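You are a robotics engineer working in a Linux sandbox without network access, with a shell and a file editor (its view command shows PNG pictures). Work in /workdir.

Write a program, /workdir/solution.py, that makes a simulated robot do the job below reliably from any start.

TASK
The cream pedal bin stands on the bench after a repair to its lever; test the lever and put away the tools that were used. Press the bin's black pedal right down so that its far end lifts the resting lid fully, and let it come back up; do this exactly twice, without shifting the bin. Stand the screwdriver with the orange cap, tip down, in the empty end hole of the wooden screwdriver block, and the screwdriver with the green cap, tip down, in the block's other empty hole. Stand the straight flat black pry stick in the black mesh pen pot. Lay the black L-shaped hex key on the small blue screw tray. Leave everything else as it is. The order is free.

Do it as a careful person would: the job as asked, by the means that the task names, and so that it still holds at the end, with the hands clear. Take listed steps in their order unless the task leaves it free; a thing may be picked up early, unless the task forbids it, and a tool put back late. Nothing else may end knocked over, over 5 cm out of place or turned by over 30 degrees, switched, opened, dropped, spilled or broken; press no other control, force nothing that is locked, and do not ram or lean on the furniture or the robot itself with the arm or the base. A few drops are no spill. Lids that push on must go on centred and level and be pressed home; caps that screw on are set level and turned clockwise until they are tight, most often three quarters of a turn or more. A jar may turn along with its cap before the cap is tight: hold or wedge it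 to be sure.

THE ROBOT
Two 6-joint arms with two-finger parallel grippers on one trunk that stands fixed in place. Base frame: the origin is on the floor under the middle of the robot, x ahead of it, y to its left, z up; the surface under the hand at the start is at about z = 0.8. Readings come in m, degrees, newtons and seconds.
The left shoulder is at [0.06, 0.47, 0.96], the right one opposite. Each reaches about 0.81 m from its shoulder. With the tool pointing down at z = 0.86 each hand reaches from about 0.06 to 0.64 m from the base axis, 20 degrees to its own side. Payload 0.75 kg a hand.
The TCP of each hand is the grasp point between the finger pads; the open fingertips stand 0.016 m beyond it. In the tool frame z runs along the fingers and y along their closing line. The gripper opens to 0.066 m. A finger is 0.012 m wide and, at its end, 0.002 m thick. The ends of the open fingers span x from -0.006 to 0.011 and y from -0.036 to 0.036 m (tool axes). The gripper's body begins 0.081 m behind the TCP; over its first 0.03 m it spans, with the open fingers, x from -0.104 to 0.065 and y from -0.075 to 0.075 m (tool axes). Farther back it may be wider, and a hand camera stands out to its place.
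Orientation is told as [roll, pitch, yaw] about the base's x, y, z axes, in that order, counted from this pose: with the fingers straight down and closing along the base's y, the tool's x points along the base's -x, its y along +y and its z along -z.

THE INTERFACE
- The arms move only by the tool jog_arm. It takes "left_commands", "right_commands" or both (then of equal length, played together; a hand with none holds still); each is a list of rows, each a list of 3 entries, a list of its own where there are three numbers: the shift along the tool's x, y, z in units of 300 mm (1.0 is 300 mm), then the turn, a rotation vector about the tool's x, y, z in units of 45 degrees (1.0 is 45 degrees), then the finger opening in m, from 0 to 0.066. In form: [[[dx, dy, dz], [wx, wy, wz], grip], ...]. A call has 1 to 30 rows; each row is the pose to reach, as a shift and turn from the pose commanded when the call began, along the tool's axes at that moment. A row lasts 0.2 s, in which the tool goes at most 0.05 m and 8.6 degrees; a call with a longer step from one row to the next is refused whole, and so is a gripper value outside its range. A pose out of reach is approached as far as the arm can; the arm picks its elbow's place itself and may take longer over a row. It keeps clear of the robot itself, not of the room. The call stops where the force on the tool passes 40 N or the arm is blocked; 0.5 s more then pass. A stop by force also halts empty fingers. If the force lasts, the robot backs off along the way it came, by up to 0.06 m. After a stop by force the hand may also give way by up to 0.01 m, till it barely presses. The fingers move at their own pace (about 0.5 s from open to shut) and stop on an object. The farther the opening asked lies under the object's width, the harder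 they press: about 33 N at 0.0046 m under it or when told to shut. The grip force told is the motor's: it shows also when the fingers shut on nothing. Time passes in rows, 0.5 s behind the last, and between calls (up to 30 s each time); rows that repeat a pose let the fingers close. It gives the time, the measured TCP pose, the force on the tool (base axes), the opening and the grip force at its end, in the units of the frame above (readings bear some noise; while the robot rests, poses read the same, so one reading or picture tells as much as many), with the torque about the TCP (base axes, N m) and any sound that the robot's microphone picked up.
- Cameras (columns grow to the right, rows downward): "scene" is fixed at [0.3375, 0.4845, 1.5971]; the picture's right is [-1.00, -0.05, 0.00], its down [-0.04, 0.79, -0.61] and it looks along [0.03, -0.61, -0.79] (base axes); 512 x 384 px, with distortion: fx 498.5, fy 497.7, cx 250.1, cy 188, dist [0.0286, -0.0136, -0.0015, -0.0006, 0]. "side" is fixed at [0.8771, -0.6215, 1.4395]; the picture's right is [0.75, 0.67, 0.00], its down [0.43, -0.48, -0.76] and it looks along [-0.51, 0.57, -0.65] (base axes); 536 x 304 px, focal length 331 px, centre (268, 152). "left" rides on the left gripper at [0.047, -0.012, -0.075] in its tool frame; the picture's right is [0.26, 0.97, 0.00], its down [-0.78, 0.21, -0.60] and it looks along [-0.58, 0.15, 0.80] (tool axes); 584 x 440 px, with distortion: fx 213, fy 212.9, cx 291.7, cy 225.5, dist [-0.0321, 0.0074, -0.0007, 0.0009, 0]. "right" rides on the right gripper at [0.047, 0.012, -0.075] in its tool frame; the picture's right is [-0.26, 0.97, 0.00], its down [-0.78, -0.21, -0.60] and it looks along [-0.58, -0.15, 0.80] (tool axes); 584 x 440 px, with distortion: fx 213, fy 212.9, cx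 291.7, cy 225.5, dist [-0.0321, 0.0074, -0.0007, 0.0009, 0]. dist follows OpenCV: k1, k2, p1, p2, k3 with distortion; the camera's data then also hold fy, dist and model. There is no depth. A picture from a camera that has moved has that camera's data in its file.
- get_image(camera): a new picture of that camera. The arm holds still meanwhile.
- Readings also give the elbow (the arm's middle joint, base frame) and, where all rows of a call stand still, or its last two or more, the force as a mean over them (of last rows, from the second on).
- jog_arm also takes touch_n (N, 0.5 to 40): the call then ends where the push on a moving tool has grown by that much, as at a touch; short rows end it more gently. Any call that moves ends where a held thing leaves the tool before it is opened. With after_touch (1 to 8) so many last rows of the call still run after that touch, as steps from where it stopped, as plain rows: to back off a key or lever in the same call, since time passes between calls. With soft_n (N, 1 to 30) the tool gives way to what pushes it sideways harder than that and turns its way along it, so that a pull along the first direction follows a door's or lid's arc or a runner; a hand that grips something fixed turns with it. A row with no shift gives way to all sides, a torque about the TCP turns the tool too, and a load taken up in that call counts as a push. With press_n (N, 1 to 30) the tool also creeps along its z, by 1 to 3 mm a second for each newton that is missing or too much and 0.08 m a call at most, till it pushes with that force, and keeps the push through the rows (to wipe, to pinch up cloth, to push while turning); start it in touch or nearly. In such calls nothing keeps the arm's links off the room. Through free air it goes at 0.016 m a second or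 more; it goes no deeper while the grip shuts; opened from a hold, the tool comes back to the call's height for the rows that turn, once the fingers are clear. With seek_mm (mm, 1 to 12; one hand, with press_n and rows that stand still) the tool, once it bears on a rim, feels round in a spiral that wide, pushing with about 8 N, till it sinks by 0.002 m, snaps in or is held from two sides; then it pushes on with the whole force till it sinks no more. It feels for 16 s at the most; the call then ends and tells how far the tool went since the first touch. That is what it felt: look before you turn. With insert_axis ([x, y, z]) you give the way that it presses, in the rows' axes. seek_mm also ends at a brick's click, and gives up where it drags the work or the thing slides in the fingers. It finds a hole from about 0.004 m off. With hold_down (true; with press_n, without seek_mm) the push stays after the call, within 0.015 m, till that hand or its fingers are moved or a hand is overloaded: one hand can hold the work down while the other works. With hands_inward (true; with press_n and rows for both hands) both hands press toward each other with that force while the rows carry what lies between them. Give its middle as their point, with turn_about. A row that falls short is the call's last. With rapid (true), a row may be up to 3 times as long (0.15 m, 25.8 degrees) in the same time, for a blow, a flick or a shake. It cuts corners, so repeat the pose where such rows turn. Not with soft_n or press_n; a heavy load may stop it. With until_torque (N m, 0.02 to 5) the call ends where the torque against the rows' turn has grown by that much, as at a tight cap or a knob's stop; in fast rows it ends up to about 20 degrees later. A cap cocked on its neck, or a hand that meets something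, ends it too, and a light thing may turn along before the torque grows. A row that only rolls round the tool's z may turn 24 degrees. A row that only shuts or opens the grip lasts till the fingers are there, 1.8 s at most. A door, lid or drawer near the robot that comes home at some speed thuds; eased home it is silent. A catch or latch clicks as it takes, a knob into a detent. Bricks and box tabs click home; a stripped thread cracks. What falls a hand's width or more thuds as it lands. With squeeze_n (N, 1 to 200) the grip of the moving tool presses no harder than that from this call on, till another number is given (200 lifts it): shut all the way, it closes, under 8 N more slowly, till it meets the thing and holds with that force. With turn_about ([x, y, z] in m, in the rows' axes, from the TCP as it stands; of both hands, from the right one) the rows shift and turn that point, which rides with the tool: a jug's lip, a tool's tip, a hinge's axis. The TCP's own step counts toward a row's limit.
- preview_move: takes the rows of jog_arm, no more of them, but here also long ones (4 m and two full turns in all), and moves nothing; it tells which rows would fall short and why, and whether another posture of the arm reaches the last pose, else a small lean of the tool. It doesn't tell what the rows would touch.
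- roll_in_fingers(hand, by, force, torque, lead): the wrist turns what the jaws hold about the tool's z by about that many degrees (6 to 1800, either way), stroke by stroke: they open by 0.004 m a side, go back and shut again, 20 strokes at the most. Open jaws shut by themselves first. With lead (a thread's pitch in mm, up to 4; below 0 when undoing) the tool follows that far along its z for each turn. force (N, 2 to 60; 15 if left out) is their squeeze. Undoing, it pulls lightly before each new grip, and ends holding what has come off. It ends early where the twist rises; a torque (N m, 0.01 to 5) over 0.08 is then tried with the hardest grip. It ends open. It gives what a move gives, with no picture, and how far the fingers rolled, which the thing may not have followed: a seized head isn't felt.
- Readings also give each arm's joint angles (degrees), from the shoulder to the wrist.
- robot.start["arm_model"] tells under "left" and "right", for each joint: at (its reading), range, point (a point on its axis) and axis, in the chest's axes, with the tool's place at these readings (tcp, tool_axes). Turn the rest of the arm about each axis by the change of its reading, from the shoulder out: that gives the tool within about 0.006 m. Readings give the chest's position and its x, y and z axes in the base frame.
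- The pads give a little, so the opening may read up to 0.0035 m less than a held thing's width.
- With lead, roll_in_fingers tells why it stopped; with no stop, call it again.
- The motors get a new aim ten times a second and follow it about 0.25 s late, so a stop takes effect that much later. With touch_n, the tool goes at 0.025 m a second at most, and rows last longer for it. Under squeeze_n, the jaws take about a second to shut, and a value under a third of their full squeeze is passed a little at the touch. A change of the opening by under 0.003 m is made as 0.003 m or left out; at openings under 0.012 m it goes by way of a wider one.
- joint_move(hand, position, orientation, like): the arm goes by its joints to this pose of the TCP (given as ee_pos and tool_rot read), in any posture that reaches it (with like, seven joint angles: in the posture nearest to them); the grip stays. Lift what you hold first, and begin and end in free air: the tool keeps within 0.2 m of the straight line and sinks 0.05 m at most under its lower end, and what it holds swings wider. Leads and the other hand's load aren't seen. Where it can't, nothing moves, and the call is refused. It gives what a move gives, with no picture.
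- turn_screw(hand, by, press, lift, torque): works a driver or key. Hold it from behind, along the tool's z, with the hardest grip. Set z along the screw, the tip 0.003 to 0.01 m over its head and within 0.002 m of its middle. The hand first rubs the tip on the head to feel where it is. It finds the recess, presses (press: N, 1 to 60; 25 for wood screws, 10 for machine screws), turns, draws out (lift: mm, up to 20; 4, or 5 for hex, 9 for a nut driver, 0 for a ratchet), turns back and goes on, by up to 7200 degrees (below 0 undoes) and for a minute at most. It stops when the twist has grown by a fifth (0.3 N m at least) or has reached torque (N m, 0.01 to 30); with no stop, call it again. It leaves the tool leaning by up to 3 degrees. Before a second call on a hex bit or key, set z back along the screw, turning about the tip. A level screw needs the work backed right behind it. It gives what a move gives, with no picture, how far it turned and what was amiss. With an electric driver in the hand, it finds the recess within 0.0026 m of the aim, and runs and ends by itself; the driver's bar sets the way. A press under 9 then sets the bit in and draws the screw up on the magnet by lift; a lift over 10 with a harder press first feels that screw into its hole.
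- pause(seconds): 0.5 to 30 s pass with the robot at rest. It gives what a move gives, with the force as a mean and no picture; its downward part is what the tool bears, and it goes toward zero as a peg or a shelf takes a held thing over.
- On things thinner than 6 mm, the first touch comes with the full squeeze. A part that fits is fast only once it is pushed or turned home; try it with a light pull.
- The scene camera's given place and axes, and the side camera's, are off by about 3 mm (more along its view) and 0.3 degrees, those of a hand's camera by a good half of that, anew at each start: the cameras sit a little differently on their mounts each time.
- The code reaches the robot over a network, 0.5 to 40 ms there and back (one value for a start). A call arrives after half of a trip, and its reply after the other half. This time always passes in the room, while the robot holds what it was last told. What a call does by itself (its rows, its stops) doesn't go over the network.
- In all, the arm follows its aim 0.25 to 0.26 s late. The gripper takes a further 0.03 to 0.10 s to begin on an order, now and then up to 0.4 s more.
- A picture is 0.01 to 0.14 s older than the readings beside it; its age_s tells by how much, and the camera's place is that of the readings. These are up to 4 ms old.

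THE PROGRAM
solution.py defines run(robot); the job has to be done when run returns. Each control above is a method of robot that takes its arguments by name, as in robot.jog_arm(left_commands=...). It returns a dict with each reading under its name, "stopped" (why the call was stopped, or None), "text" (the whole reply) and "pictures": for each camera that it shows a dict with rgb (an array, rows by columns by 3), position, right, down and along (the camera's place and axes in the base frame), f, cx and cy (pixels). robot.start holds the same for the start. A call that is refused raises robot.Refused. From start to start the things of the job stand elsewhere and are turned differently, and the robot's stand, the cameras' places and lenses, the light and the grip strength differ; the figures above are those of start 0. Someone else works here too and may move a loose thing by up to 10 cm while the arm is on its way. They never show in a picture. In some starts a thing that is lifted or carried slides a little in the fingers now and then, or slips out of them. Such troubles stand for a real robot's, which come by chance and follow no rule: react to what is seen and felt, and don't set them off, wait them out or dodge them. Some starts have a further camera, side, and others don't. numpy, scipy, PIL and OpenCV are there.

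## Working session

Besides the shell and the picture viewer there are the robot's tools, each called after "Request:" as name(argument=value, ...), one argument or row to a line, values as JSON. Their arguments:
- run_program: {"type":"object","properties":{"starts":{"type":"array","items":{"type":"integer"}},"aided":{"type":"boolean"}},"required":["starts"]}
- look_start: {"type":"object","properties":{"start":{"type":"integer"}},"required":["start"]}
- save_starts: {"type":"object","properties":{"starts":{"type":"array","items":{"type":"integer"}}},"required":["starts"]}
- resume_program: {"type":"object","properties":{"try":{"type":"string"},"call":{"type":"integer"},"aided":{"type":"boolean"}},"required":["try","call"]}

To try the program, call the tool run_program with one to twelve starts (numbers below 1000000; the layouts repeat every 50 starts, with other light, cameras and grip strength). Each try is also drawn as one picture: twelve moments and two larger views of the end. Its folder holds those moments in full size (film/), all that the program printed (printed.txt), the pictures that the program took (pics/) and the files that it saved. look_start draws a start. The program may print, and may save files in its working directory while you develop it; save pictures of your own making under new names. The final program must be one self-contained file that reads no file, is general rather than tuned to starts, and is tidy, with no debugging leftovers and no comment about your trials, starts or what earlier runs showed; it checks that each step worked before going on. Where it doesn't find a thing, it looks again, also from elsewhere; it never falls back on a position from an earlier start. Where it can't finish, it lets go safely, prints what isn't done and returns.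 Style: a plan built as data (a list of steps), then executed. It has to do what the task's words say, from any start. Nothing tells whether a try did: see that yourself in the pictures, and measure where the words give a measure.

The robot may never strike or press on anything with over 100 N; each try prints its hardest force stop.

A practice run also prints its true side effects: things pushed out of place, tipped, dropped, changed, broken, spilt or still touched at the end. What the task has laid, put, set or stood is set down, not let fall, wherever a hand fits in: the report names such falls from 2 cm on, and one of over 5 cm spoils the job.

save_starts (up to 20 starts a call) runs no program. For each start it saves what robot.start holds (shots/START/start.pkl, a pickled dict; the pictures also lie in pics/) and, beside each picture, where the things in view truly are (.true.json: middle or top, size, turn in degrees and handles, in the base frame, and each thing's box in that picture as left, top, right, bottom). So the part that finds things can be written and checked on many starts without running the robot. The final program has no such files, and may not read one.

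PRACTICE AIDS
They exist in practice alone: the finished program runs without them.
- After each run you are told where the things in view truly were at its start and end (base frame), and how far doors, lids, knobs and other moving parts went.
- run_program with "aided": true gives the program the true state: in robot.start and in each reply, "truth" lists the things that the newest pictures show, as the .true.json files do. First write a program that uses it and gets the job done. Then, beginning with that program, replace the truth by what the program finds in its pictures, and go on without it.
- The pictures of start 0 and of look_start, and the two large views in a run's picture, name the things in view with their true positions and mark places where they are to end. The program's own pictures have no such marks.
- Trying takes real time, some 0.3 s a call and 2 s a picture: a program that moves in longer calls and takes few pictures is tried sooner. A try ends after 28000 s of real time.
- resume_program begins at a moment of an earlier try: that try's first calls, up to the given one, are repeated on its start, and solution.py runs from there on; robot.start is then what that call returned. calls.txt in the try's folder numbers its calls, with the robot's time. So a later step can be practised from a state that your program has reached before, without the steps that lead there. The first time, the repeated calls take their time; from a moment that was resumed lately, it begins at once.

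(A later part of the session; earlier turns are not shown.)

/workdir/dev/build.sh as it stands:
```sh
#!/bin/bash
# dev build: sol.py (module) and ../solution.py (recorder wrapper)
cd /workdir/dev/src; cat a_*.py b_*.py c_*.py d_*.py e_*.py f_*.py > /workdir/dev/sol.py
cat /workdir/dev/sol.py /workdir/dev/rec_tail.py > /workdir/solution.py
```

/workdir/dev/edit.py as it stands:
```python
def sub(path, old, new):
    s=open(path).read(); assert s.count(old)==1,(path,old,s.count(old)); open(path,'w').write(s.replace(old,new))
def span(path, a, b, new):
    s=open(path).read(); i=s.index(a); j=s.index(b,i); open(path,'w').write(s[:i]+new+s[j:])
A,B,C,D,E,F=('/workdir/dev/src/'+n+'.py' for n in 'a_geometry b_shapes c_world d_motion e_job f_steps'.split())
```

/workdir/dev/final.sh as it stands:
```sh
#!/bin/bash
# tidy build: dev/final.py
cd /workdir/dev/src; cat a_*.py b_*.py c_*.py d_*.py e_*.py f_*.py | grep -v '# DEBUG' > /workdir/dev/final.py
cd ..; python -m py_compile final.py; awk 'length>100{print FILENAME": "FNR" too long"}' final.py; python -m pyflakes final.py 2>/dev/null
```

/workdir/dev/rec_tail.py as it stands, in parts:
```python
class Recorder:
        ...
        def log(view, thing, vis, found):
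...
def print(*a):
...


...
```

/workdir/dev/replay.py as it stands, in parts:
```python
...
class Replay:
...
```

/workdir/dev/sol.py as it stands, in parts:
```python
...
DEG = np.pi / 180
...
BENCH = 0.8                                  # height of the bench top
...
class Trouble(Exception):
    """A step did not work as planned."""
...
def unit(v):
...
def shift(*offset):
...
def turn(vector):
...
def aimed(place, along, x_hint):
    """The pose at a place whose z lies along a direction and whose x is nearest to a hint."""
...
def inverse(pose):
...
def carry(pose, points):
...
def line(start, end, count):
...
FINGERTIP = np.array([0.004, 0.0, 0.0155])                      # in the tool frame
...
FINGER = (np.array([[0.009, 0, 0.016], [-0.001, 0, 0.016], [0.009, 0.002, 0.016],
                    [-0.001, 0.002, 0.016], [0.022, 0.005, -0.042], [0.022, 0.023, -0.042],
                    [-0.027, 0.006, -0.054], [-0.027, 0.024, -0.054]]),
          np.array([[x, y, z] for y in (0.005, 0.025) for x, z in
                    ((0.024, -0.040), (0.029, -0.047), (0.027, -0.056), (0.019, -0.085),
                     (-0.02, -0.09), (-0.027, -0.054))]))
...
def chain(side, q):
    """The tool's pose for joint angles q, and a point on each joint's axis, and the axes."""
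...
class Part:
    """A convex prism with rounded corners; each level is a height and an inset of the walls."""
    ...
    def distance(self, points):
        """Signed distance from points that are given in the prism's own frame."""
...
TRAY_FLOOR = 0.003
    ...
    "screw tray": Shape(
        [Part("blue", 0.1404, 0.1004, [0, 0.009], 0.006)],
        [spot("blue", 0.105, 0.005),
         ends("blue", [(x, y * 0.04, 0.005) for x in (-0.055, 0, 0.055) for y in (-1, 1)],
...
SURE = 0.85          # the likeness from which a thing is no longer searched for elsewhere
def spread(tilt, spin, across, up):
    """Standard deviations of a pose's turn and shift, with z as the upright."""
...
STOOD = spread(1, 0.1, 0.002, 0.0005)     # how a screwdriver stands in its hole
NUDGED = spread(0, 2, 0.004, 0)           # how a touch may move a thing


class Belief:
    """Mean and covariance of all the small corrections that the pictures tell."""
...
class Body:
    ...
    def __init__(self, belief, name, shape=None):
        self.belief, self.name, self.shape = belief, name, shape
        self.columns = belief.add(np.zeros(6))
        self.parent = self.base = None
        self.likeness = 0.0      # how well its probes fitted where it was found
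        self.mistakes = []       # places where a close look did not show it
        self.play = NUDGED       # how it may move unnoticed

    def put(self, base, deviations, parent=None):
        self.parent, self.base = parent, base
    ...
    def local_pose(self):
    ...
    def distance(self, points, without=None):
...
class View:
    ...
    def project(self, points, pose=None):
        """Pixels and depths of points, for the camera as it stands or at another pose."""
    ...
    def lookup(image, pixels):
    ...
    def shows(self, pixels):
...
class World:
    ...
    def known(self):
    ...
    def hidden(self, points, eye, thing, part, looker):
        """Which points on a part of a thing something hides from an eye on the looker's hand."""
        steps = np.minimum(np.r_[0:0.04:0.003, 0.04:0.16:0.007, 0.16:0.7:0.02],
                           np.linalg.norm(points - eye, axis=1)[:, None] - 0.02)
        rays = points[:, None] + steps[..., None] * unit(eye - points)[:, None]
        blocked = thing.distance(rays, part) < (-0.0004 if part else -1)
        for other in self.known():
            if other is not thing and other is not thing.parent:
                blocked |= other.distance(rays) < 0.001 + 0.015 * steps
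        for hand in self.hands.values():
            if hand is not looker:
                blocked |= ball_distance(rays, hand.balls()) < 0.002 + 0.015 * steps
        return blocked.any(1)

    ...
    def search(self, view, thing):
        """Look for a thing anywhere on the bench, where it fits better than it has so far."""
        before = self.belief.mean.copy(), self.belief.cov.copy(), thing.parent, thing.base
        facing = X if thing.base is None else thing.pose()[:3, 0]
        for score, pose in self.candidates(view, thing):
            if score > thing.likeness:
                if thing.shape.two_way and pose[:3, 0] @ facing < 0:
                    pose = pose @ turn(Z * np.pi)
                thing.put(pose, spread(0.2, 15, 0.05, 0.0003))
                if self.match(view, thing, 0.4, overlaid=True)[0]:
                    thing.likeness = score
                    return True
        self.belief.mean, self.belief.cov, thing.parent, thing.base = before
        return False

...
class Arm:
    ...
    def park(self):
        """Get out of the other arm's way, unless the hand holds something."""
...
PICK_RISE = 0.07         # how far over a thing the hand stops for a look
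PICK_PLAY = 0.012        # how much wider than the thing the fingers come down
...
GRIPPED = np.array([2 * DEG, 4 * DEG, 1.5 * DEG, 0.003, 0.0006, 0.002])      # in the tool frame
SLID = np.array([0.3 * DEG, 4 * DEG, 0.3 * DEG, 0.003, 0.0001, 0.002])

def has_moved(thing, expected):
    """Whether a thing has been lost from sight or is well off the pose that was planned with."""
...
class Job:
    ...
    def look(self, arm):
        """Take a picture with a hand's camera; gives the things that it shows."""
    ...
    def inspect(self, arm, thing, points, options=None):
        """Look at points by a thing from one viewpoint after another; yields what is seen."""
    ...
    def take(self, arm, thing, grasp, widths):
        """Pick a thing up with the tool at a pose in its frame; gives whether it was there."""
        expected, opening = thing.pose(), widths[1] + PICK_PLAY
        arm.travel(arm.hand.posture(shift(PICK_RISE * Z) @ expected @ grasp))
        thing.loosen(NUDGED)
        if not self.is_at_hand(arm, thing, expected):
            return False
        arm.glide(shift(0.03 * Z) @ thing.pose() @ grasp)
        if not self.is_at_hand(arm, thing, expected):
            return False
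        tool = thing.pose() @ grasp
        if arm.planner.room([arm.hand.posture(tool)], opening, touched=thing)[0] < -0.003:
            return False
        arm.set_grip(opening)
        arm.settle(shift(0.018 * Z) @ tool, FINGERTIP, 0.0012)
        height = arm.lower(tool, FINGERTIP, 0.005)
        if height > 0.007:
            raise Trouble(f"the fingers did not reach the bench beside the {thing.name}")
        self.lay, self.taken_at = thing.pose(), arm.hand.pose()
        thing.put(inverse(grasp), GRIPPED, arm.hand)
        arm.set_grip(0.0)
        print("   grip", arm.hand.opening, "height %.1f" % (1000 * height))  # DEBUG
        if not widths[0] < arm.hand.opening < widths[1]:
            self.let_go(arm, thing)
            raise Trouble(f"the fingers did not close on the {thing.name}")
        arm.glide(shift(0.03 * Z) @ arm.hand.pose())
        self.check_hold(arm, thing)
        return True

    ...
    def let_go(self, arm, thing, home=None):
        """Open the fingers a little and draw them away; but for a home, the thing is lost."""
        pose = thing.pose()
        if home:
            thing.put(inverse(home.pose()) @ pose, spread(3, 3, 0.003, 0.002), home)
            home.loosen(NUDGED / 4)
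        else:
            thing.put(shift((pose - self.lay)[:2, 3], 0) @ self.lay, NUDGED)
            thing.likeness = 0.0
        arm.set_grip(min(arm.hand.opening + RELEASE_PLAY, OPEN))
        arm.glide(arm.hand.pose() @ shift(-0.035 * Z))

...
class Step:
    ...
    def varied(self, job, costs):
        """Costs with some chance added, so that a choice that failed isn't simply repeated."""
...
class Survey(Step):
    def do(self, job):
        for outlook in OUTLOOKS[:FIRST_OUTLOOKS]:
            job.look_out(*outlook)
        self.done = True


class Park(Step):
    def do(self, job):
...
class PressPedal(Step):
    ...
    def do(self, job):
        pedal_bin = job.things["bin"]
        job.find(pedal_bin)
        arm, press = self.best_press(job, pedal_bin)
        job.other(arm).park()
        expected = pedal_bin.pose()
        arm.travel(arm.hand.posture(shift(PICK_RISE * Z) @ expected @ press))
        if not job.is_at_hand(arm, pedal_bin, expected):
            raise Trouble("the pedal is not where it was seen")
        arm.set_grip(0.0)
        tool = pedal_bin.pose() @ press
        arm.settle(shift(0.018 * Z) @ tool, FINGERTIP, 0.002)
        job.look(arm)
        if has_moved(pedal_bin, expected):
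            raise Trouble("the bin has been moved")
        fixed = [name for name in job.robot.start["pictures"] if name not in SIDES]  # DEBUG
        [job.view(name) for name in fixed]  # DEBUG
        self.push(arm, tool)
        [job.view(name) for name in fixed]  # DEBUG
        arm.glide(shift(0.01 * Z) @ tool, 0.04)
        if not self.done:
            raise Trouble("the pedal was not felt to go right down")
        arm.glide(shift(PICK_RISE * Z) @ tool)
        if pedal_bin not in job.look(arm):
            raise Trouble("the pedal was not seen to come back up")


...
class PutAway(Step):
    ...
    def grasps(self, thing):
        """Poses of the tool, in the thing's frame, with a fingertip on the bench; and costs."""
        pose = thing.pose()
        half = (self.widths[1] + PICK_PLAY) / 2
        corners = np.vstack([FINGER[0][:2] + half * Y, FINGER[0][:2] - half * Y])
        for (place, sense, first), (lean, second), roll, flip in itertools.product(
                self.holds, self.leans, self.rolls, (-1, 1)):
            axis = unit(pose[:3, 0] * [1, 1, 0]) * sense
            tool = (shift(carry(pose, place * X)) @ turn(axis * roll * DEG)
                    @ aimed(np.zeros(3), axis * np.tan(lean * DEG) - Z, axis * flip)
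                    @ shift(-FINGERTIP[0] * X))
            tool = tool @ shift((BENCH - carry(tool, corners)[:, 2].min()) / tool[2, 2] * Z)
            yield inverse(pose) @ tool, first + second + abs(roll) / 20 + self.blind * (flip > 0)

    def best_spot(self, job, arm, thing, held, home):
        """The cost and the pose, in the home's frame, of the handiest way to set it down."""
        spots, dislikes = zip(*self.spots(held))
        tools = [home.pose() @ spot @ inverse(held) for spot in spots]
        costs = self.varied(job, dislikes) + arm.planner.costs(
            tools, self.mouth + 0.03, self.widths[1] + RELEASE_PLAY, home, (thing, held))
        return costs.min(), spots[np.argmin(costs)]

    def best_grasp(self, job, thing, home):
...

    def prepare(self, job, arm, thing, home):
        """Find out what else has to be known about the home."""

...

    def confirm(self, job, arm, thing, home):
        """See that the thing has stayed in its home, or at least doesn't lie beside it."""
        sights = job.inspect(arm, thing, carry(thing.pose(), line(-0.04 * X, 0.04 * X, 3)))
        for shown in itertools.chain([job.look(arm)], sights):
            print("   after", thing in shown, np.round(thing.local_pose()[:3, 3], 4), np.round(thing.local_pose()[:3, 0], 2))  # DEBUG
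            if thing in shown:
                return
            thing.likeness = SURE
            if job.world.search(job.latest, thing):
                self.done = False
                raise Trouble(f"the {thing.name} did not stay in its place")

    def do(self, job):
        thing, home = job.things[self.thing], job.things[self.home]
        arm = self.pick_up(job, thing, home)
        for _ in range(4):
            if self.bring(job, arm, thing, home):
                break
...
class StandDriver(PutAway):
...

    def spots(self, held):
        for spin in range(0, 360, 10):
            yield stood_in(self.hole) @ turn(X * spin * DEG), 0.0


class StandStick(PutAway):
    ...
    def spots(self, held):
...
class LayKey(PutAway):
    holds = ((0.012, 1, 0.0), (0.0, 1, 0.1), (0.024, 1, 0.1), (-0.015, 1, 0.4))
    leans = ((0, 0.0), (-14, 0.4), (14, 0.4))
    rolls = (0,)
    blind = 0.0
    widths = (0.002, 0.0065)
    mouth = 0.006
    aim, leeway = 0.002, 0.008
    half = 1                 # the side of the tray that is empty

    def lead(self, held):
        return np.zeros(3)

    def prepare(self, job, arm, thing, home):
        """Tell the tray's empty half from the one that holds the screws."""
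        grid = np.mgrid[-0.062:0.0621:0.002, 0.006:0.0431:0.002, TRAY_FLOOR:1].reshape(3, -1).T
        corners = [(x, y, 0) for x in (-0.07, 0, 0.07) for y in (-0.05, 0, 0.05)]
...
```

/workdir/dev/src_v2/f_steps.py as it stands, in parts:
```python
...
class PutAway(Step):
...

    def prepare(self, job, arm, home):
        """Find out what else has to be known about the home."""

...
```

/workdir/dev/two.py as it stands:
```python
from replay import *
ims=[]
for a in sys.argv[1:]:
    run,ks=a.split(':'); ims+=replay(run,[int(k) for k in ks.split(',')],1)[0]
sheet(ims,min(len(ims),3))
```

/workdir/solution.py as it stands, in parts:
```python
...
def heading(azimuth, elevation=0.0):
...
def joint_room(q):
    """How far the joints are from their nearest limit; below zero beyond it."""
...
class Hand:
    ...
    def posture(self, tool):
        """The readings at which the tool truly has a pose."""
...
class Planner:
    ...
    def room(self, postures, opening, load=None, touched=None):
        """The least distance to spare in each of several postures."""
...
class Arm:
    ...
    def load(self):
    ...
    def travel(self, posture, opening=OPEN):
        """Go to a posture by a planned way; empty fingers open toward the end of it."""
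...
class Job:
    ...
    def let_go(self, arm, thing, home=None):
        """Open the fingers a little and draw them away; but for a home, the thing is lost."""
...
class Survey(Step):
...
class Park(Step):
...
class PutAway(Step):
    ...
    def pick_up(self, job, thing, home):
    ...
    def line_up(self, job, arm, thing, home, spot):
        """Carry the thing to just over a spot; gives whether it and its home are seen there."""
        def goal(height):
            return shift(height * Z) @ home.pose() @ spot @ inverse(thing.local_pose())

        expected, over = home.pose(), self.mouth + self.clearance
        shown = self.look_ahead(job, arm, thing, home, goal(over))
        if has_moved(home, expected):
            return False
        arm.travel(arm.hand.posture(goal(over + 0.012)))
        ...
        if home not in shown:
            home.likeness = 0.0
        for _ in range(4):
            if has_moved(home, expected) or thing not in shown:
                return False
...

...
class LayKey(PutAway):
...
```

```bash
cd /workdir/dev; export OMP_NUM_THREADS=1 OPENBLAS_NUM_THREADS=1; grep -h clutter ../runs/01[89]*/debug.txt; python - <<'EOF'
from edit import *
sub(B,'''        [Part("blue", 0.1404, 0.1004, [0, 0.009], 0.006)],
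''','''        [Part("blue", 0.1404, 0.1004, [0, 0.009], 0.006, solid=False)]
        + [Part(None, 0.14, 0.002, [0, 0.009], at=shift(y * Y)) for y in (-0.049, 0, 0.049)]
        + [Part(None, 0.002, 0.1, [0, 0.009], 0.001, shift(x * X)) for x in (-0.069, 0.069)],
''')
sub(C,'''NUDGED = spread(0, 2, 0.004, 0)           # how a touch may move a thing
''','''NUDGED = spread(0, 2, 0.004, 0)           # how a touch may move a thing
FLAT = spread(0.2, 15, 0.05, 0.0003)      # how a thing that has just been found may lie
PROPPED = spread(5, 15, 0.05, 0.004)      # the same after a fall, perhaps onto something low
''')
sub(C,'''        self.play = NUDGED       # how it may move unnoticed
''','''        self.play = NUDGED       # how it may move unnoticed
        self.fallen = False
''')
sub(C,'''        for other in self.known():
            if other is not thing:
                best = best[other.distance(points[best] + 0.003 * Z) > 0.002]
''','''        points[:, 2] += 0.012 if thing.fallen else 0.003
        for other in self.known():
            if other is not thing:
                best = best[other.distance(points[best]) > 0.002]
''')
sub(C,'thing.put(pose, spread(0.2, 15, 0.05, 0.0003))','thing.put(pose, PROPPED if thing.fallen else FLAT)')
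sub(E,'''            thing.put(shift((pose - self.lay)[:2, 3], 0) @ self.lay, NUDGED)
            thing.likeness = 0.0
''','''            thing.put(shift((pose - self.lay)[:2, 3], 0) @ self.lay, NUDGED)
            thing.likeness, thing.fallen = 0.0, True
''')
sub(E,'did not reach the bench beside the','did not get down beside the')
span(F,'''        """Poses of the tool, in the thing's frame, with a fingertip on the bench; and costs."""''','''    def best_spot''','''        """Poses of the tool, in the thing's frame, that reach down to its underside; and costs."""
        pose, thickness = thing.pose(), thing.shape.rests[0][2, 3] - BENCH
        half = (self.widths[1] + PICK_PLAY) / 2
        corners = np.vstack([FINGER[0][:2] + half * Y, FINGER[0][:2] - half * Y])
        for (place, sense, first), (lean, second), roll, flip in itertools.product(
                self.holds, self.leans, self.rolls, (-1, 1)):
            axis, middle = unit(pose[:3, 0] * [1, 1, 0]) * sense, carry(pose, place * X)
            tool = (shift(middle) @ turn(axis * roll * DEG)
                    @ aimed(np.zeros(3), axis * np.tan(lean * DEG) - Z, axis * flip)
                    @ shift(-FINGERTIP[0] * X))
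            sink = max(middle[2] - thickness, BENCH) - carry(tool, corners)[:, 2].min()
            yield (inverse(pose) @ tool @ shift(sink / tool[2, 2] * Z),
                   first + second + abs(roll) / 20 + self.blind * (flip > 0))

''')
sub(F,'''            costs = self.varied(job, dislikes) + arm.planner.costs(
                [thing.pose() @ grasp for grasp in grasps], PICK_RISE,
                self.widths[1] + PICK_PLAY, thing)
''','''            tools = [thing.pose() @ grasp for grasp in grasps]
            costs = self.varied(job, dislikes) + np.maximum(*(
                arm.planner.costs(tools, PICK_RISE, self.widths[1] + play, thing)
                for play in (0, PICK_PLAY)))
''')
sub(F,'''            job.other(arm).park()
            if job.take(''','''            job.other(arm).park()
            self.prepare(job, arm, home)
            if job.take(''')
sub(F,'''        job.other(arm).park()
        self.prepare(job, arm, thing, home)
''','''        job.other(arm).park()
''')
sub(F,'''    def prepare(self, job, arm, thing, home):
        """Find out''','''    def prepare(self, job, arm, home):
        """Find out''')
span(F,'''    half = 1                 # the side''','''    def spots(self, held):
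        lying''','''    half = 0                 # the side of the tray that is empty, once that is known

    def lead(self, held):
        return np.zeros(3)

    def prepare(self, job, arm, home):
        """Tell the tray's empty half from the one that holds the screws."""
        if self.half:
            return
        grid = np.mgrid[-0.062:0.0621:0.002, 0.006:0.0431:0.002, TRAY_FLOOR:1].reshape(3, -1).T
        corners = [(x, y, 0) for x in (-0.07, 0, 0.07) for y in (-0.05, 0, 0.05)]
        if not any(home in shown for shown in job.inspect(arm, home, carry(home.pose(), corners))):
            raise Trouble("the screw tray could not be seen")
        view, clutter = job.latest, {}
        for half in (1, -1):
            points = carry(home.pose(), grid * [1, half, 1])
            pixels = view.project(points)[0]
            hidden = job.world.hidden(points, view.camera.pose()[:3, 3], home, None, arm.hand)
            blue = view.lookup(view.tints["blue"], pixels[view.shows(pixels) & ~hidden])
            clutter[half] = np.sum(blue < 0.6 * np.median(blue))
        print("   clutter", clutter)  # DEBUG
        self.half = min(clutter, key=clutter.get)

''')
sub(F,'(0.024, 1, 0.1), (-0.015, 1, 0.4))','(0.024, 1, 0.1), (-0.015, 1, 0.4), (-0.03, 1, 0.8))')
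span(F,'''    def confirm(self''','''    def do(self, job):
        thing, home''','''    def confirm(self, job, arm, thing, home):
        """See that the thing has stayed in its home; two views must agree that it lies outside."""
        placed, outside = thing.local_pose(), None
        sights = job.inspect(arm, thing, carry(thing.pose(), line(-0.04 * X, 0.04 * X, 3)))
        for shown in itertools.chain([job.look(arm)], sights):
            print("   after", thing in shown, np.round(thing.local_pose()[:3, 3], 4), np.round(thing.local_pose()[:3, 0], 2))  # DEBUG
            if thing in shown and outside is None:
                return
            if thing in shown and not has_moved(thing, outside):
                self.done = False
                raise Trouble(f"the {thing.name} did not stay in its place")
            thing.put(placed, RELEASED, home)
            thing.likeness = SURE
            outside = thing.pose() if job.world.search(job.latest, thing) else None
        thing.put(placed, RELEASED, home)

''')
sub(E,'thing.put(inverse(home.pose()) @ pose, spread(3, 3, 0.003, 0.002), home)','thing.put(inverse(home.pose()) @ pose, RELEASED, home)')
sub(E,'''SLID = np.array(''','''RELEASED = spread(3, 3, 0.003, 0.002)
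SLID = np.array(''')
EOF
bash final.sh; bash build.sh; cat mock.py | head -70
```

```text
   clutter {1: np.int64(69), -1: np.int64(0)}
   clutter {1: np.int64(0), -1: np.int64(41)}
   clutter {1: np.int64(0), -1: np.int64(67)}
   clutter {1: np.int64(32), -1: np.int64(15)}
   clutter {1: np.int64(83), -1: np.int64(0)}
   clutter {1: np.int64(0), -1: np.int64(66)}
   clutter {1: np.int64(1), -1: np.int64(56)}
   clutter {1: np.int64(46), -1: np.int64(0)}
   clutter {1: np.int64(62), -1: np.int64(0)}
   clutter {1: np.int64(0), -1: np.int64(43)}
   clutter {1: np.int64(63), -1: np.int64(0)}
   clutter {1: np.int64(9), -1: np.int64(70)}
   clutter {1: np.int64(39), -1: np.int64(5)}
from dbg import *; import io,contextlib,traceback
class Mock:
    class Refused(Exception): pass
    def __init__(s,i):
        s.i=i; s.T=truth(i); s.start=start(i); s.calls=0; s.rows=0; s.pics=0; s.q={}; s.g={h:OPEN for h in SIDES}
        w=World(); w.note(s.start); s.q={h:w.hands[h].read for h in SIDES}; s.width={h:OPEN for h in SIDES}
    def attach(s,job):
        s.job=job; w=job.world
        for n,t in w.things.items():
            if n in STANDING: t.put(stood_in(STANDING[n]),STOOD,w.things['block'])
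            else: t.put(true_pose(n,s.T),spread(0,0,0,0)); t.likeness=1
        b=w.things['bin']; d=np.array(s.T['pedal bin lid']['centre'][:2])-b.pose()[:2,3]; b.base=shift(b.pose()[:3,3])@turn(Z*np.arctan2(d[1],d[0]))
        s.looks=0
        def see(v): s.looks+=1; return set(w.things.values())
        w.see=see; w.doubt=lambda *a:0.0015*(s.looks-s.mark<2); s.mark=0
        ch=job.check_hold
        def check(*a): s.mark=s.looks; return ch(*a)
        job.check_hold=check
        def view(c):
            s.pics+=1; return w.first_views.get(c)
        job.view=view
        def push(self,arm,tool): arm.glide(shift(-0.024*Z)@tool); self.done=True
        PressPedal.push=push
        for arm in job.arms.values():
            arm.sent=arm.hand.read
            def lower(tool,point,beyond,step=0.002,arm=arm): arm.glide(tool); return 0.0
            arm.lower=lower; arm.lag_toward=lambda p:np.zeros(6)
    def reply(s):
        o={'stopped':None}
        for h in SIDES:
            t=chain(h,s.q[h])[0]; o[h+'_ee_pos']=t[:3,3]; o[h+'_tool_rot']=Rotation.from_matrix(t[:3,:3]@np.diag([-1,1,-1])).as_euler('xyz',degrees=True); o[h+'_gripper_width']=s.width[h]; o[h+'_ft_force']=[0,0,0]
        return o
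    def pause(s,seconds): return s.reply()
    def jog_arm(s,**kw):
        (k,rows),=kw.items(); h=k.split('_')[0]; t0=chain(h,s.q[h])[0]; prev=np.eye(4); s.calls+=1; s.rows+=len(rows)
        for d,r,g in rows:
            st=shift(np.array(d)*.3)@turn(np.array(r)*45*DEG)
            assert np.linalg.norm((st-prev)[:3,3])<.05 and np.linalg.norm(rotation_vector(inverse(prev)@st))<8.6*DEG
            if np.linalg.norm(np.array(r)*45-rotation_vector(prev)/DEG)>25: print('  WRAP',r,file=sys.stderr)
            prev=st
        s.q[h]=joints_for(h,t0@st)
        if g>0: s.width[h]=g
        elif s.width[h]>0.0135:
            p=carry(chain(h,s.q[h])[0],FINGERTIP); s.width[h]=0 if p[2]>0.83 else 0.013 if s.width[h]>0.024 else 0.005
        return s.reply()
if __name__=='__main__':
    for i in (map(int,sys.argv[1:])):
        m=Mock(i); out=io.StringIO(); t0=time.time()
        try:
            with contextlib.redirect_stdout(out): sol.run(m)
        except Exception: out.write(traceback.format_exc())
        L=[l for l in out.getvalue().splitlines() if not l.startswith(('      ','==','   doubt','   after','   grip','   clutter','   miss','   rest'))or 'Error' in l]
        print(i,'%.0fs'%(time.time()-t0),m.calls,m.rows,m.pics,'|'.join(l.strip()[:int(os.environ.get('W',25))] if 'cost' in l else '\n  '+l for l in L) ,flush=True)
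```

```bash
cd /workdir/dev; export OMP_NUM_THREADS=1 OPENBLAS_NUM_THREADS=1; python - <<'EOF'
from edit import *
sub(F,'''            raise Trouble("the screw tray could not be seen")
''','''            home.likeness = 0.0
            raise Trouble("the screw tray could not be seen")
''')
EOF
cat > drop_tail.py <<'EOF'


class DropKey(LayKey):
    def do(self, job):
        thing, home = job.things[self.thing], job.things[self.home]
        self.half = 1
        arm = self.pick_up(job, thing, home)
        print("   key lay", np.round((inverse(home.pose()) @ job.lay)[:3, 3], 4), np.round(job.lay[:3, 0], 2), np.round(job.lay[:3, 1], 2))
        print("picked")
        r = np.random.default_rng(int(1e6 * abs(arm.hand.pose()[0, 3])))
        for _ in range(50):
            place = carry(home.pose(), [r.uniform(-.06, .06), r.uniform(-.05, .05), r.uniform(.06, .08)])
            q = arm.hand.posture(aimed(place, -Z, heading(r.uniform(0, 6.3))))
            if joint_room(q) > 0.2 and arm.planner.room([q], 0.03, arm.load())[0] > 0.005:
                break
        arm.travel(q)
        job.let_go(arm, thing)
        self.done = True


def make_plan():
    return [Survey("look")] + [DropKey("drop", "hex key", "screw tray") for _ in range(6)] + [LayKey("lay", "hex key", "screw tray"), Park("park")]


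TRIES = 3
EOF
bash build.sh; W=70 python mock.py 0 12 33; cat drop_tail.py >> ../solution.py
```

```text
0 6s 116 960 55 press cost 1.26 left [ 0.6 -0.2 -0.8] [-0.7  0.3 -0.6] [-0.  0.  0.]|press cost 1.26 left [ 0.6 -0.2 -0.8] [-0.7  0.3 -0.6] [-0.  0.  0.]|grasp cost 0.00 right [ 0.  0. -1.] [ 1. -0.  0.] [0. 0. 0.]|spot cost 0.00|grasp cost 0.30 right [ 0.5  0.  -0.9] [-0.9  0.  -0.5] [0. 0. 0.]|spot cost 0.29|grasp cost 0.41 right [ 0.5  0.  -0.9] [-0.9  0.  -0.5] [0. 0. 0.]|spot cost 0.40|grasp cost 0.91 left [ 0.  0. -1.] [-1.  0.  0.] [-0.  0.  0.]|spot cost 0.68
12 7s 111 914 55 press cost 1.14 left [ 0.6 -0.2 -0.8] [-0.7  0.3 -0.6] [-0.  0.  0.]|press cost 1.14 left [ 0.6 -0.2 -0.8] [-0.7  0.3 -0.6] [-0.  0.  0.]|grasp cost 0.03 right [ 0.  0. -1.] [ 1. -0.  0.] [0. 0. 0.]|spot cost 0.00|grasp cost 0.26 right [ 0.5  0.  -0.9] [-0.9  0.  -0.5] [0. 0. 0.]|spot cost 0.24|grasp cost 1.25 right [ 0.5  0.2 -0.8] [-0.9  0.1 -0.5] [ 0. -0.  0.]|spot cost 0.23|grasp cost 0.52 right [-0.2  0.  -1. ] [ 1.  -0.  -0.2] [ 0. -0.  0.]|spot cost 0.37
33 6s 111 907 55 press cost 2.86 right [ 0.4  0.7 -0.6] [-0.3 -0.6 -0.8] [-0. -0.  0.]|press cost 2.86 right [ 0.4  0.7 -0.6] [-0.3 -0.6 -0.8] [-0. -0.  0.]|grasp cost 0.04 right [ 0.  0. -1.] [-1. -0.  0.] [ 0. -0.  0.]|spot cost 0.00|grasp cost 0.26 right [ 0.5  0.  -0.9] [-0.9  0.  -0.5] [0. 0. 0.]|spot cost 0.24|grasp cost 0.47 right [ 0.5  0.  -0.9] [-0.9  0.  -0.5] [0. 0. 0.]|spot cost 0.29|grasp cost 0.50 right [ 0.2  0.  -1. ] [-1.   0.  -0.2] [-0.  0.  0.]|spot cost 0.39
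```

Request:
run_program(
  starts=[166,160,168],
)

```text
start 166: the program ran to its end; ended at 66 s after 46 calls; force stops 0; side effects: none; picture: runs/020_start166/film.png
truly, at the start (base frame, m): star driver middle [0.303, -0.03, 0.807], turned -90.0 degrees; orange driver's hole top [0.51, -0.096, 0.805], turned -90.0 degrees; five point driver middle [0.323, -0.15, 0.807], turned -90.0 degrees; green driver's hole top [0.51, -0.132, 0.805], turned -90.0 degrees; nylon pry stick middle [0.215, 0.079, 0.802], turned 78.0 degrees; pen pot middle [0.316, 0.25, 0.849], turned -136.0 degrees; hex key middle [0.294, -0.34, 0.802], turned -176.0 degrees; screw tray middle [0.382, -0.463, 0.804], turned 21.0 degrees; pedal middle [0.469, 0.079, 0.839], turned to -0.0 degrees (shut 0.0, open 6.0); flat driver middle [0.511, -0.204, 0.872], turned -90.0 degrees; cross driver middle [0.511, -0.168, 0.872], turned -90.0 degrees; driver block middle [0.51, -0.15, 0.821], turned -90.0 degrees; battery link middle [0.405, -0.429, 0.804], turned 29.0 degrees; pedal bin lid middle [0.609, 0.13, 1.163], turned to -0.0 degrees (shut 0.0, open 94.0); pedal bin middle [0.61, 0.13, 0.972], turned -70.0 degrees; laptop middle [0.613, -0.45, 0.813], turned -90.0 degrees
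truly, at the end (base frame, m): star driver middle [0.303, -0.03, 0.807], turned -90.0 degrees; orange driver's hole top [0.51, -0.096, 0.805], turned -90.0 degrees; five point driver middle [0.323, -0.15, 0.807], turned -90.0 degrees; green driver's hole top [0.51, -0.132, 0.805], turned -90.0 degrees; nylon pry stick middle [0.215, 0.079, 0.802], turned 78.0 degrees; pen pot middle [0.316, 0.25, 0.849], turned -136.0 degrees; hex key middle [0.402, -0.424, 0.811], turned 178.0 degrees; screw tray middle [0.382, -0.463, 0.804], turned 21.0 degrees; pedal middle [0.469, 0.079, 0.839], turned to -0.0 degrees (shut 0.0, open 6.0); battery link middle [0.405, -0.429, 0.804], turned 29.0 degrees; fault note middle [0.4, 0.4, 0.8], turned -90.0 degrees; flat driver middle [0.511, -0.204, 0.872], turned -90.0 degrees; index card middle [0.54, 0.415, 0.801], turned 0.0 degrees; laptop middle [0.613, -0.45, 0.813], turned -90.0 degrees; cross driver middle [0.511, -0.168, 0.872], turned -90.0 degrees
truly, parts that move: pedal turns from 0 (shut) to 6 (open) degrees: -0 at the start, -0 to -0 on the way, -0 at the end; pedal bin lid turns from 0 (shut) to 94 (open) degrees: -0 at the start, -0 to -0 on the way, -0 at the end; laptop lid turns from 0 (shut) to 125 (open) degrees: -0 at the start, -0 to -0 on the way, -0 at the end
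picked
Trouble while trying to drop: no hand can get at the hex key.
Trouble while trying to drop: no hand can get at the hex key.
Trouble while trying to drop: no hand can get at the hex key.
Trouble while trying to drop: no hand can get at the hex key.
Trouble while trying to drop: no hand can get at the hex key.
Trouble while trying to lay: no hand can get at the hex key.
Trouble while trying to drop: no hand can get at the hex key.
Trouble while trying to drop: no hand can get at the hex key.
Trouble while trying to drop: no hand can get at the hex key.
Trouble while trying to drop: no hand can get at the hex key.
Trouble while trying to drop: no hand can get at the hex key.
Trouble while trying to lay: no hand can get at the hex key.
Trouble while trying to drop: no hand can get at the hex key.
Trouble while trying to drop: no hand can get at the hex key.
Trouble while trying to drop: no hand can get at the hex key.
Trouble while trying to drop: no hand can get at the hex key.
Trouble while trying to drop: no hand can get at the hex key.
Trouble while trying to lay: no hand can get at the hex key.
Not done: drop.
Not done: drop.
Not done: drop.
Not done: drop.
Not done: drop.
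Not done: lay.

start 160: the program ran to its end; ended at 340 s after 250 calls; force stops 0; side effects: board screw was pushed out of place; board screw was pushed out of place; picture: runs/020_start160/film.png
truly, at the start (base frame, m): star driver middle [0.353, 0.07, 0.807], turned -90.0 degrees; orange driver's hole top [0.56, 0.004, 0.805], turned -90.0 degrees; five point driver middle [0.372, -0.05, 0.807], turned -90.0 degrees; green driver's hole top [0.56, -0.032, 0.805], turned -90.0 degrees; nylon pry stick middle [0.32, 0.157, 0.802], turned -17.0 degrees; pen pot middle [0.357, 0.284, 0.849], turned 154.0 degrees; hex key middle [0.288, -0.155, 0.802], turned 80.0 degrees; screw tray middle [0.418, -0.289, 0.804], turned 2.0 degrees; pedal middle [0.519, 0.179, 0.839], turned to -0.0 degrees (shut 0.0, open 6.0); flat driver middle [0.561, -0.104, 0.872], turned -90.0 degrees; cross driver middle [0.561, -0.068, 0.872], turned -90.0 degrees; pedal bin lid middle [0.659, 0.23, 1.163], turned to -0.0 degrees (shut 0.0, open 94.0); battery link middle [0.451, -0.264, 0.804], turned 10.0 degrees; driver block middle [0.56, -0.05, 0.821], turned -90.0 degrees; pedal bin middle [0.66, 0.23, 0.972], turned -70.0 degrees
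truly, at the end (base frame, m): star driver middle [0.353, 0.07, 0.807], turned -90.0 degrees; orange driver's hole top [0.56, 0.004, 0.805], turned -90.0 degrees; five point driver middle [0.372, -0.05, 0.807], turned -90.0 degrees; green driver's hole top [0.56, -0.032, 0.805], turned -90.0 degrees; nylon pry stick middle [0.32, 0.157, 0.802], turned -17.0 degrees; pen pot middle [0.357, 0.284, 0.849], turned 154.0 degrees; hex key middle [0.406, -0.318, 0.805], turned 165.0 degrees; screw tray middle [0.412, -0.281, 0.804], turned 2.0 degrees; pedal middle [0.519, 0.179, 0.839], turned to -0.0 degrees (shut 0.0, open 6.0); board screw middle [0.363, -0.258, 0.805], turned 81.0 degrees; battery link middle [0.443, -0.258, 0.804], turned 11.0 degrees; board screw middle [0.398, -0.227, 0.802], turned -168.0 degrees
truly, parts that move: pedal turns from 0 (shut) to 6 (open) degrees: -0 at the start, -0 to -0 on the way, -0 at the end; pedal bin lid turns from 0 (shut) to 94 (open) degrees: -0 at the start, -0 to -0 on the way, -0 at the end; laptop lid turns from 0 (shut) to 125 (open) degrees: -0 at the start, -0 to -0 on the way, -0 at the end
picked
picked
picked
picked
picked
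picked

start 168: the program ran to its end; ended at 248 s after 144 calls; force stops 0; side effects: hex key on the floor; picture: runs/020_start168/film.png
truly, at the start (base frame, m): star driver middle [0.353, 0.12, 0.807], turned -90.0 degrees; orange driver's hole top [0.56, 0.054, 0.805], turned -90.0 degrees; five point driver middle [0.373, 0.0, 0.807], turned -90.0 degrees; green driver's hole top [0.56, 0.018, 0.805], turned -90.0 degrees; nylon pry stick middle [0.384, 0.217, 0.802], turned -104.0 degrees; pen pot middle [0.394, 0.392, 0.849], turned -86.0 degrees; hex key middle [0.403, -0.121, 0.802], turned -100.0 degrees; screw tray middle [0.328, -0.288, 0.804], turned 4.0 degrees; pedal middle [0.519, 0.229, 0.839], turned to -0.0 degrees (shut 0.0, open 6.0); pedal bin lid middle [0.659, 0.28, 1.163], turned to -0.0 degrees (shut 0.0, open 94.0); cross driver middle [0.561, -0.018, 0.872], turned -90.0 degrees; flat driver middle [0.561, -0.054, 0.872], turned -90.0 degrees; battery link middle [0.36, -0.262, 0.804], turned 12.0 degrees; pedal bin middle [0.66, 0.28, 0.972], turned -70.0 degrees; driver block middle [0.56, 0.0, 0.821], turned -90.0 degrees; fault note middle [0.45, 0.55, 0.8], turned -90.0 degrees
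truly, at the end (base frame, m): star driver middle [0.353, 0.12, 0.807], turned -90.0 degrees; orange driver's hole top [0.56, 0.054, 0.805], turned -90.0 degrees; five point driver middle [0.373, 0.0, 0.807], turned -90.0 degrees; green driver's hole top [0.56, 0.018, 0.805], turned -90.0 degrees; nylon pry stick middle [0.384, 0.217, 0.802], turned -104.0 degrees; pen pot middle [0.394, 0.392, 0.849], turned -86.0 degrees; hex key middle [-0.303, 0.022, 0.002], turned 59.0 degrees; screw tray middle [0.328, -0.288, 0.804], turned 4.0 degrees; pedal middle [0.519, 0.229, 0.839], turned to -0.0 degrees (shut 0.0, open 6.0); fault note middle [0.45, 0.55, 0.8], turned -90.0 degrees; battery link middle [0.36, -0.262, 0.804], turned 12.0 degrees; pedal bin lid middle [0.659, 0.28, 1.163], turned to -0.0 degrees (shut 0.0, open 94.0)
truly, parts that move: pedal turns from 0 (shut) to 6 (open) degrees: -0 at the start, -0 to -0 on the way, -0 at the end; pedal bin lid turns from 0 (shut) to 94 (open) degrees: -0 at the start, -0 to -0 on the way, -0 at the end; laptop lid turns from 0 (shut) to 125 (open) degrees: -0 at the start, -0 to -0 on the way, -0 at the end
picked
picked
Trouble while trying to drop: the hex key was not found.
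Trouble while trying to drop: the hex key was not found.
Trouble while trying to drop: no hand can get at the hex key.
Trouble while trying to drop: no hand can get at the hex key.
Trouble while trying to lay: no hand can get at the hex key.
Trouble while trying to drop: no hand can get at the hex key.
Trouble while trying to drop: no hand can get at the hex key.
Trouble while trying to drop: no hand can get at the hex key.
Trouble while trying to drop: no hand can get at the hex key.
Trouble while trying to lay: no hand can get at the hex key.
Trouble while trying to drop: no hand can get at the hex key.
Trouble while trying to drop: no hand can get at the hex key.
Trouble while trying to drop: no hand can get at the hex key.
Trouble while trying to drop: no hand can get at the hex key.
Trouble while trying to lay: no hand can get at the hex key.
Not done: drop.
Not done: drop.
Not done: drop.
Not done: drop.
Not done: lay.
```

```bash
cd /workdir/dev; export OMP_NUM_THREADS=1 OPENBLAS_NUM_THREADS=1; for s in 166 168; do echo $s; grep -v -E "      (low|settle)|^Trouble|^==|^Not" ../runs/020_start$s/debug.txt | sed -E 's/(scre|bloc|blue|yell|oran|gree|pen |bin|pry ) [0-9.\/]+(!!)? ?//g' | cut -c1-120 | tail -n +9 | head -32 | tr '\n' '|'; echo; done; grep -E "key lay|grip|grasp" ../runs/020_start160/debug.txt | cut -c1-110; grep -E "   \[" ../runs/020_start166/debug.txt | tail -3 | cut -c1-20
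```

```text
166
   grasp cost 0.01 right [-0. -0. -1.] [ 1. -0. -0.] [0.008 0.    0.014]|   [17] right hex  0.9/1.0/0|   [19] right hex  0.9/1.0/0|   grip 0.0047 height -0.4|   [39] right hex  0.5/1.0/0|   key lay [-0.0361  0.1613  0.0021] [-1.   -0.07  0.  ] [ 0.07 -1.    0.  ]|picked|   [45] right hex  0.7/0.9/10 ?hex +0.94|
168
   grasp cost 0.00 right [ 0.  0. -1.] [ 1. -0.  0.] [ 0.008 -0.     0.014]|   [17] right hex  0.9/1.0/0|   [19] right hex  0.9/1.0/1|   grip 0.0046 height -0.0|   [40] right hex  0.5/1.0/1|   key lay [0.0713 0.167  0.0016] [-0.16 -0.99 -0.  ] [ 0.99 -0.16 -0.  ]|picked|   [47] right hex  0.7/0.1/7!! hex  0.7/0.1/7!! ?hex +1.00|   grasp cost 0.12 right [-0.02  0.01 -1.  ] [-1.   -0.    0.02] [ 0.016 -0.     0.014]|   [49] right hex  1.0/0.0/0!! hex  1.0/0.0/0!! ?hex -0.00|   [52] right hex  1.0/0.0/0!! hex  1.0/0.0/0!! ?hex +0.85|   grasp cost 0.00 right [-0.02  0.01 -1.  ] [ 1.    0.   -0.02] [ 0.008 -0.     0.014]|   [54] right hex  0.9/1.0/0|   [56] right hex  0.9/1.0/1|   grip 0.0046 height 0.4|   [72] right hex  0.5/1.0/0|   key lay [0.152  0.0673 0.0014] [ 0.17 -0.99  0.01] [ 0.98  0.17 -0.02]|picked|   [79] right hex  0.6/0.3/8!! hex  0.6/0.3/8!! ?hex -0.00|   [81] right hex  0.3/0.2/5!! hex  0.3/0.2/5!! ?hex -0.00|   [83] right hex  0.4/0.3/7!! hex  0.4/0.3/7!! ?hex -0.00|   [85] right ?hex -0.00|   [87] right ?hex -0.00|   [89] right hex  0.4/0.1/2!! hex  0.4/0.1/2!! ?hex -0.00|   [93] left ?hex -0.00|   [97] right ?hex -0.00|   [100] left ?hex -0.00|   [102] left ?hex -0.00|   [104] left ?hex -0.00|   [106] left ?hex -0.00|   [109] right hex  0.6/0.1/4!! hex  0.6/0.1/4!! ?hex -0.00|   [111] right hex  0.3/0.2/4!! ?hex -0.00|
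   grasp cost 0.00 right [-0. -0. -1.] [-1.  0.  0.] [0.016 0.    0.014]
   grip 0.0046 height -1.3
   key lay [-0.1131  0.1357  0.0018] [ 0.17  0.99 -0.  ] [-0.99  0.17  0.  ]
   grasp cost 0.99 right [-0.02  0.   -1.  ] [ 1.    0.   -0.02] [ 0.008 -0.     0.014]
   grip 0.0046 height -5.5
   key lay [-0.0527  0.0283  0.0102] [ 0.64 -0.77 -0.03] [ 0.77  0.64 -0.  ]
   grasp cost 0.84 right [ 0.04  0.01 -1.  ] [-1.    0.   -0.04] [ 0.016 -0.     0.014]
   grip 0.0046 height -4.8
   key lay [-0.0513 -0.0231  0.0091] [ 0.95 -0.31 -0.08] [0.31 0.95 0.  ]
   grasp cost 1.10 right [ 0.01 -0.07 -1.  ] [-1.   -0.   -0.01] [0.028 0.001 0.014]
   grip 0.0053 height -4.9
   key lay [-0.0394 -0.0102  0.0093] [ 0.13  0.99 -0.04] [-0.98  0.13  0.12]
   grasp cost 0.12 right [ 0.09 -0.   -1.  ] [-1.   -0.   -0.09] [0.015 0.    0.015]
   grip 0.0046 height -5.7
   key lay [-0.0168  0.0717  0.0069] [ 0.56  0.82 -0.12] [-0.82  0.57  0.01]
   grasp cost 1.30 right [ 0.03  0.04 -1.  ] [ 1.   -0.    0.03] [-0.019 -0.001  0.013]
   grip 0.004 height -4.4
   key lay [-0.0621 -0.0088  0.0082] [-0.62  0.79  0.01] [-0.79 -0.61 -0.05]
   grasp cost 0.27 right [-0.21  0.05 -0.98] [ 0.98  0.01 -0.21] [ 0.011 -0.001  0.014]
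   grip 0.0045 height -0.7
   [19] right scre 0
   [39] right scre 0
   [45] right scre 0
```

```bash
cd /workdir/dev; export OMP_NUM_THREADS=1 OPENBLAS_NUM_THREADS=1; python - <<'EOF'
import pickle,numpy as np
np.set_printoptions(suppress=True,linewidth=200,precision=4)
L=pickle.load(open('../runs/020_start168/log.pkl','rb'))
for k in list(range(39,48))+list(range(71,80)):
    n,kw,o=L[k]
    if 'right_ee_pos' in o and 'right_commands' in kw:
        r=kw.get('right_commands')
        print(k,len(r),o['clock'],r[-1][2],o['right_ee_pos'],o['right_tool_rot'],o['right_gripper_width'],o['right_ft_force'],[l for l in o['text'].split('\n') if not l.startswith(('left','right','chest','clock'))])
EOF
python two.py 020_start166:45 020_start168:47,49,72,79
```

```text
39 6 55.3 0.0 [0.3853, -0.139, 0.8393] [5.1, 1.8, 79.3] 0.0046 [-3.0, -3.1, -8.6] []
41 12 58.4 0.0 [0.3823, -0.3225, 0.8652] [3.2, -4.1, 127.8] 0.0046 [13.6, 6.8, -2.8] []
42 5 59.9 0.0126 [0.382, -0.3227, 0.8654] [3.1, -4.1, 127.9] 0.0128 [13.2, 6.5, -2.8] []
43 5 61.4 0.0126 [0.3787, -0.324, 0.8982] [3.2, -4.3, 128.1] 0.0128 [-2.9, 0.0, -10.0] []
44 7 63.3 0.0126 [0.3781, -0.3249, 0.9599] [3.0, -4.6, 128.8] 0.0128 [-2.3, 0.3, -7.7] []
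45 20 67.8 0.066 [0.3064, -0.374, 1.0636] [1.9, -11.1, -1.0] 0.0658 [8.7, 3.8, 4.3] []
46 2 68.8 0.066 [0.3063, -0.374, 1.0635] [1.9, -11.1, -1.1] 0.0658 [10.0, 3.8, 4.2] []
71 6 102.2 0.0 [0.4773, -0.2249, 0.8386] [5.4, -2.7, 98.0] 0.0046 [-1.7, 0.3, -7.2] []
73 20 107.0 0.0 [0.2853, -0.3026, 0.8777] [-2.7, 3.5, -47.2] 0.0046 [10.7, 6.8, -2.4] []
74 5 108.5 0.0 [0.27, -0.3108, 0.8766] [-3.4, 2.9, -57.4] 0.0046 [11.6, 5.9, -1.2] []
75 5 110.2 0.0126 [0.2699, -0.311, 0.8767] [-3.3, 2.8, -57.4] 0.0128 [10.1, 5.9, -1.4] ['heard: thud']
76 5 111.7 0.0126 [0.2662, -0.3112, 0.9104] [-3.4, 2.9, -57.4] 0.0128 [-0.7, -1.1, -10.6] []
77 9 114.0 0.0126 [0.2656, -0.3107, 0.9699] [-3.5, 3.2, -56.7] 0.0128 [-0.6, -0.5, -9.2] []
78 12 116.9 0.066 [0.2874, -0.2778, 1.0498] [0.3, 5.6, -0.9] 0.066 [-9.6, -7.6, -8.6] []
```

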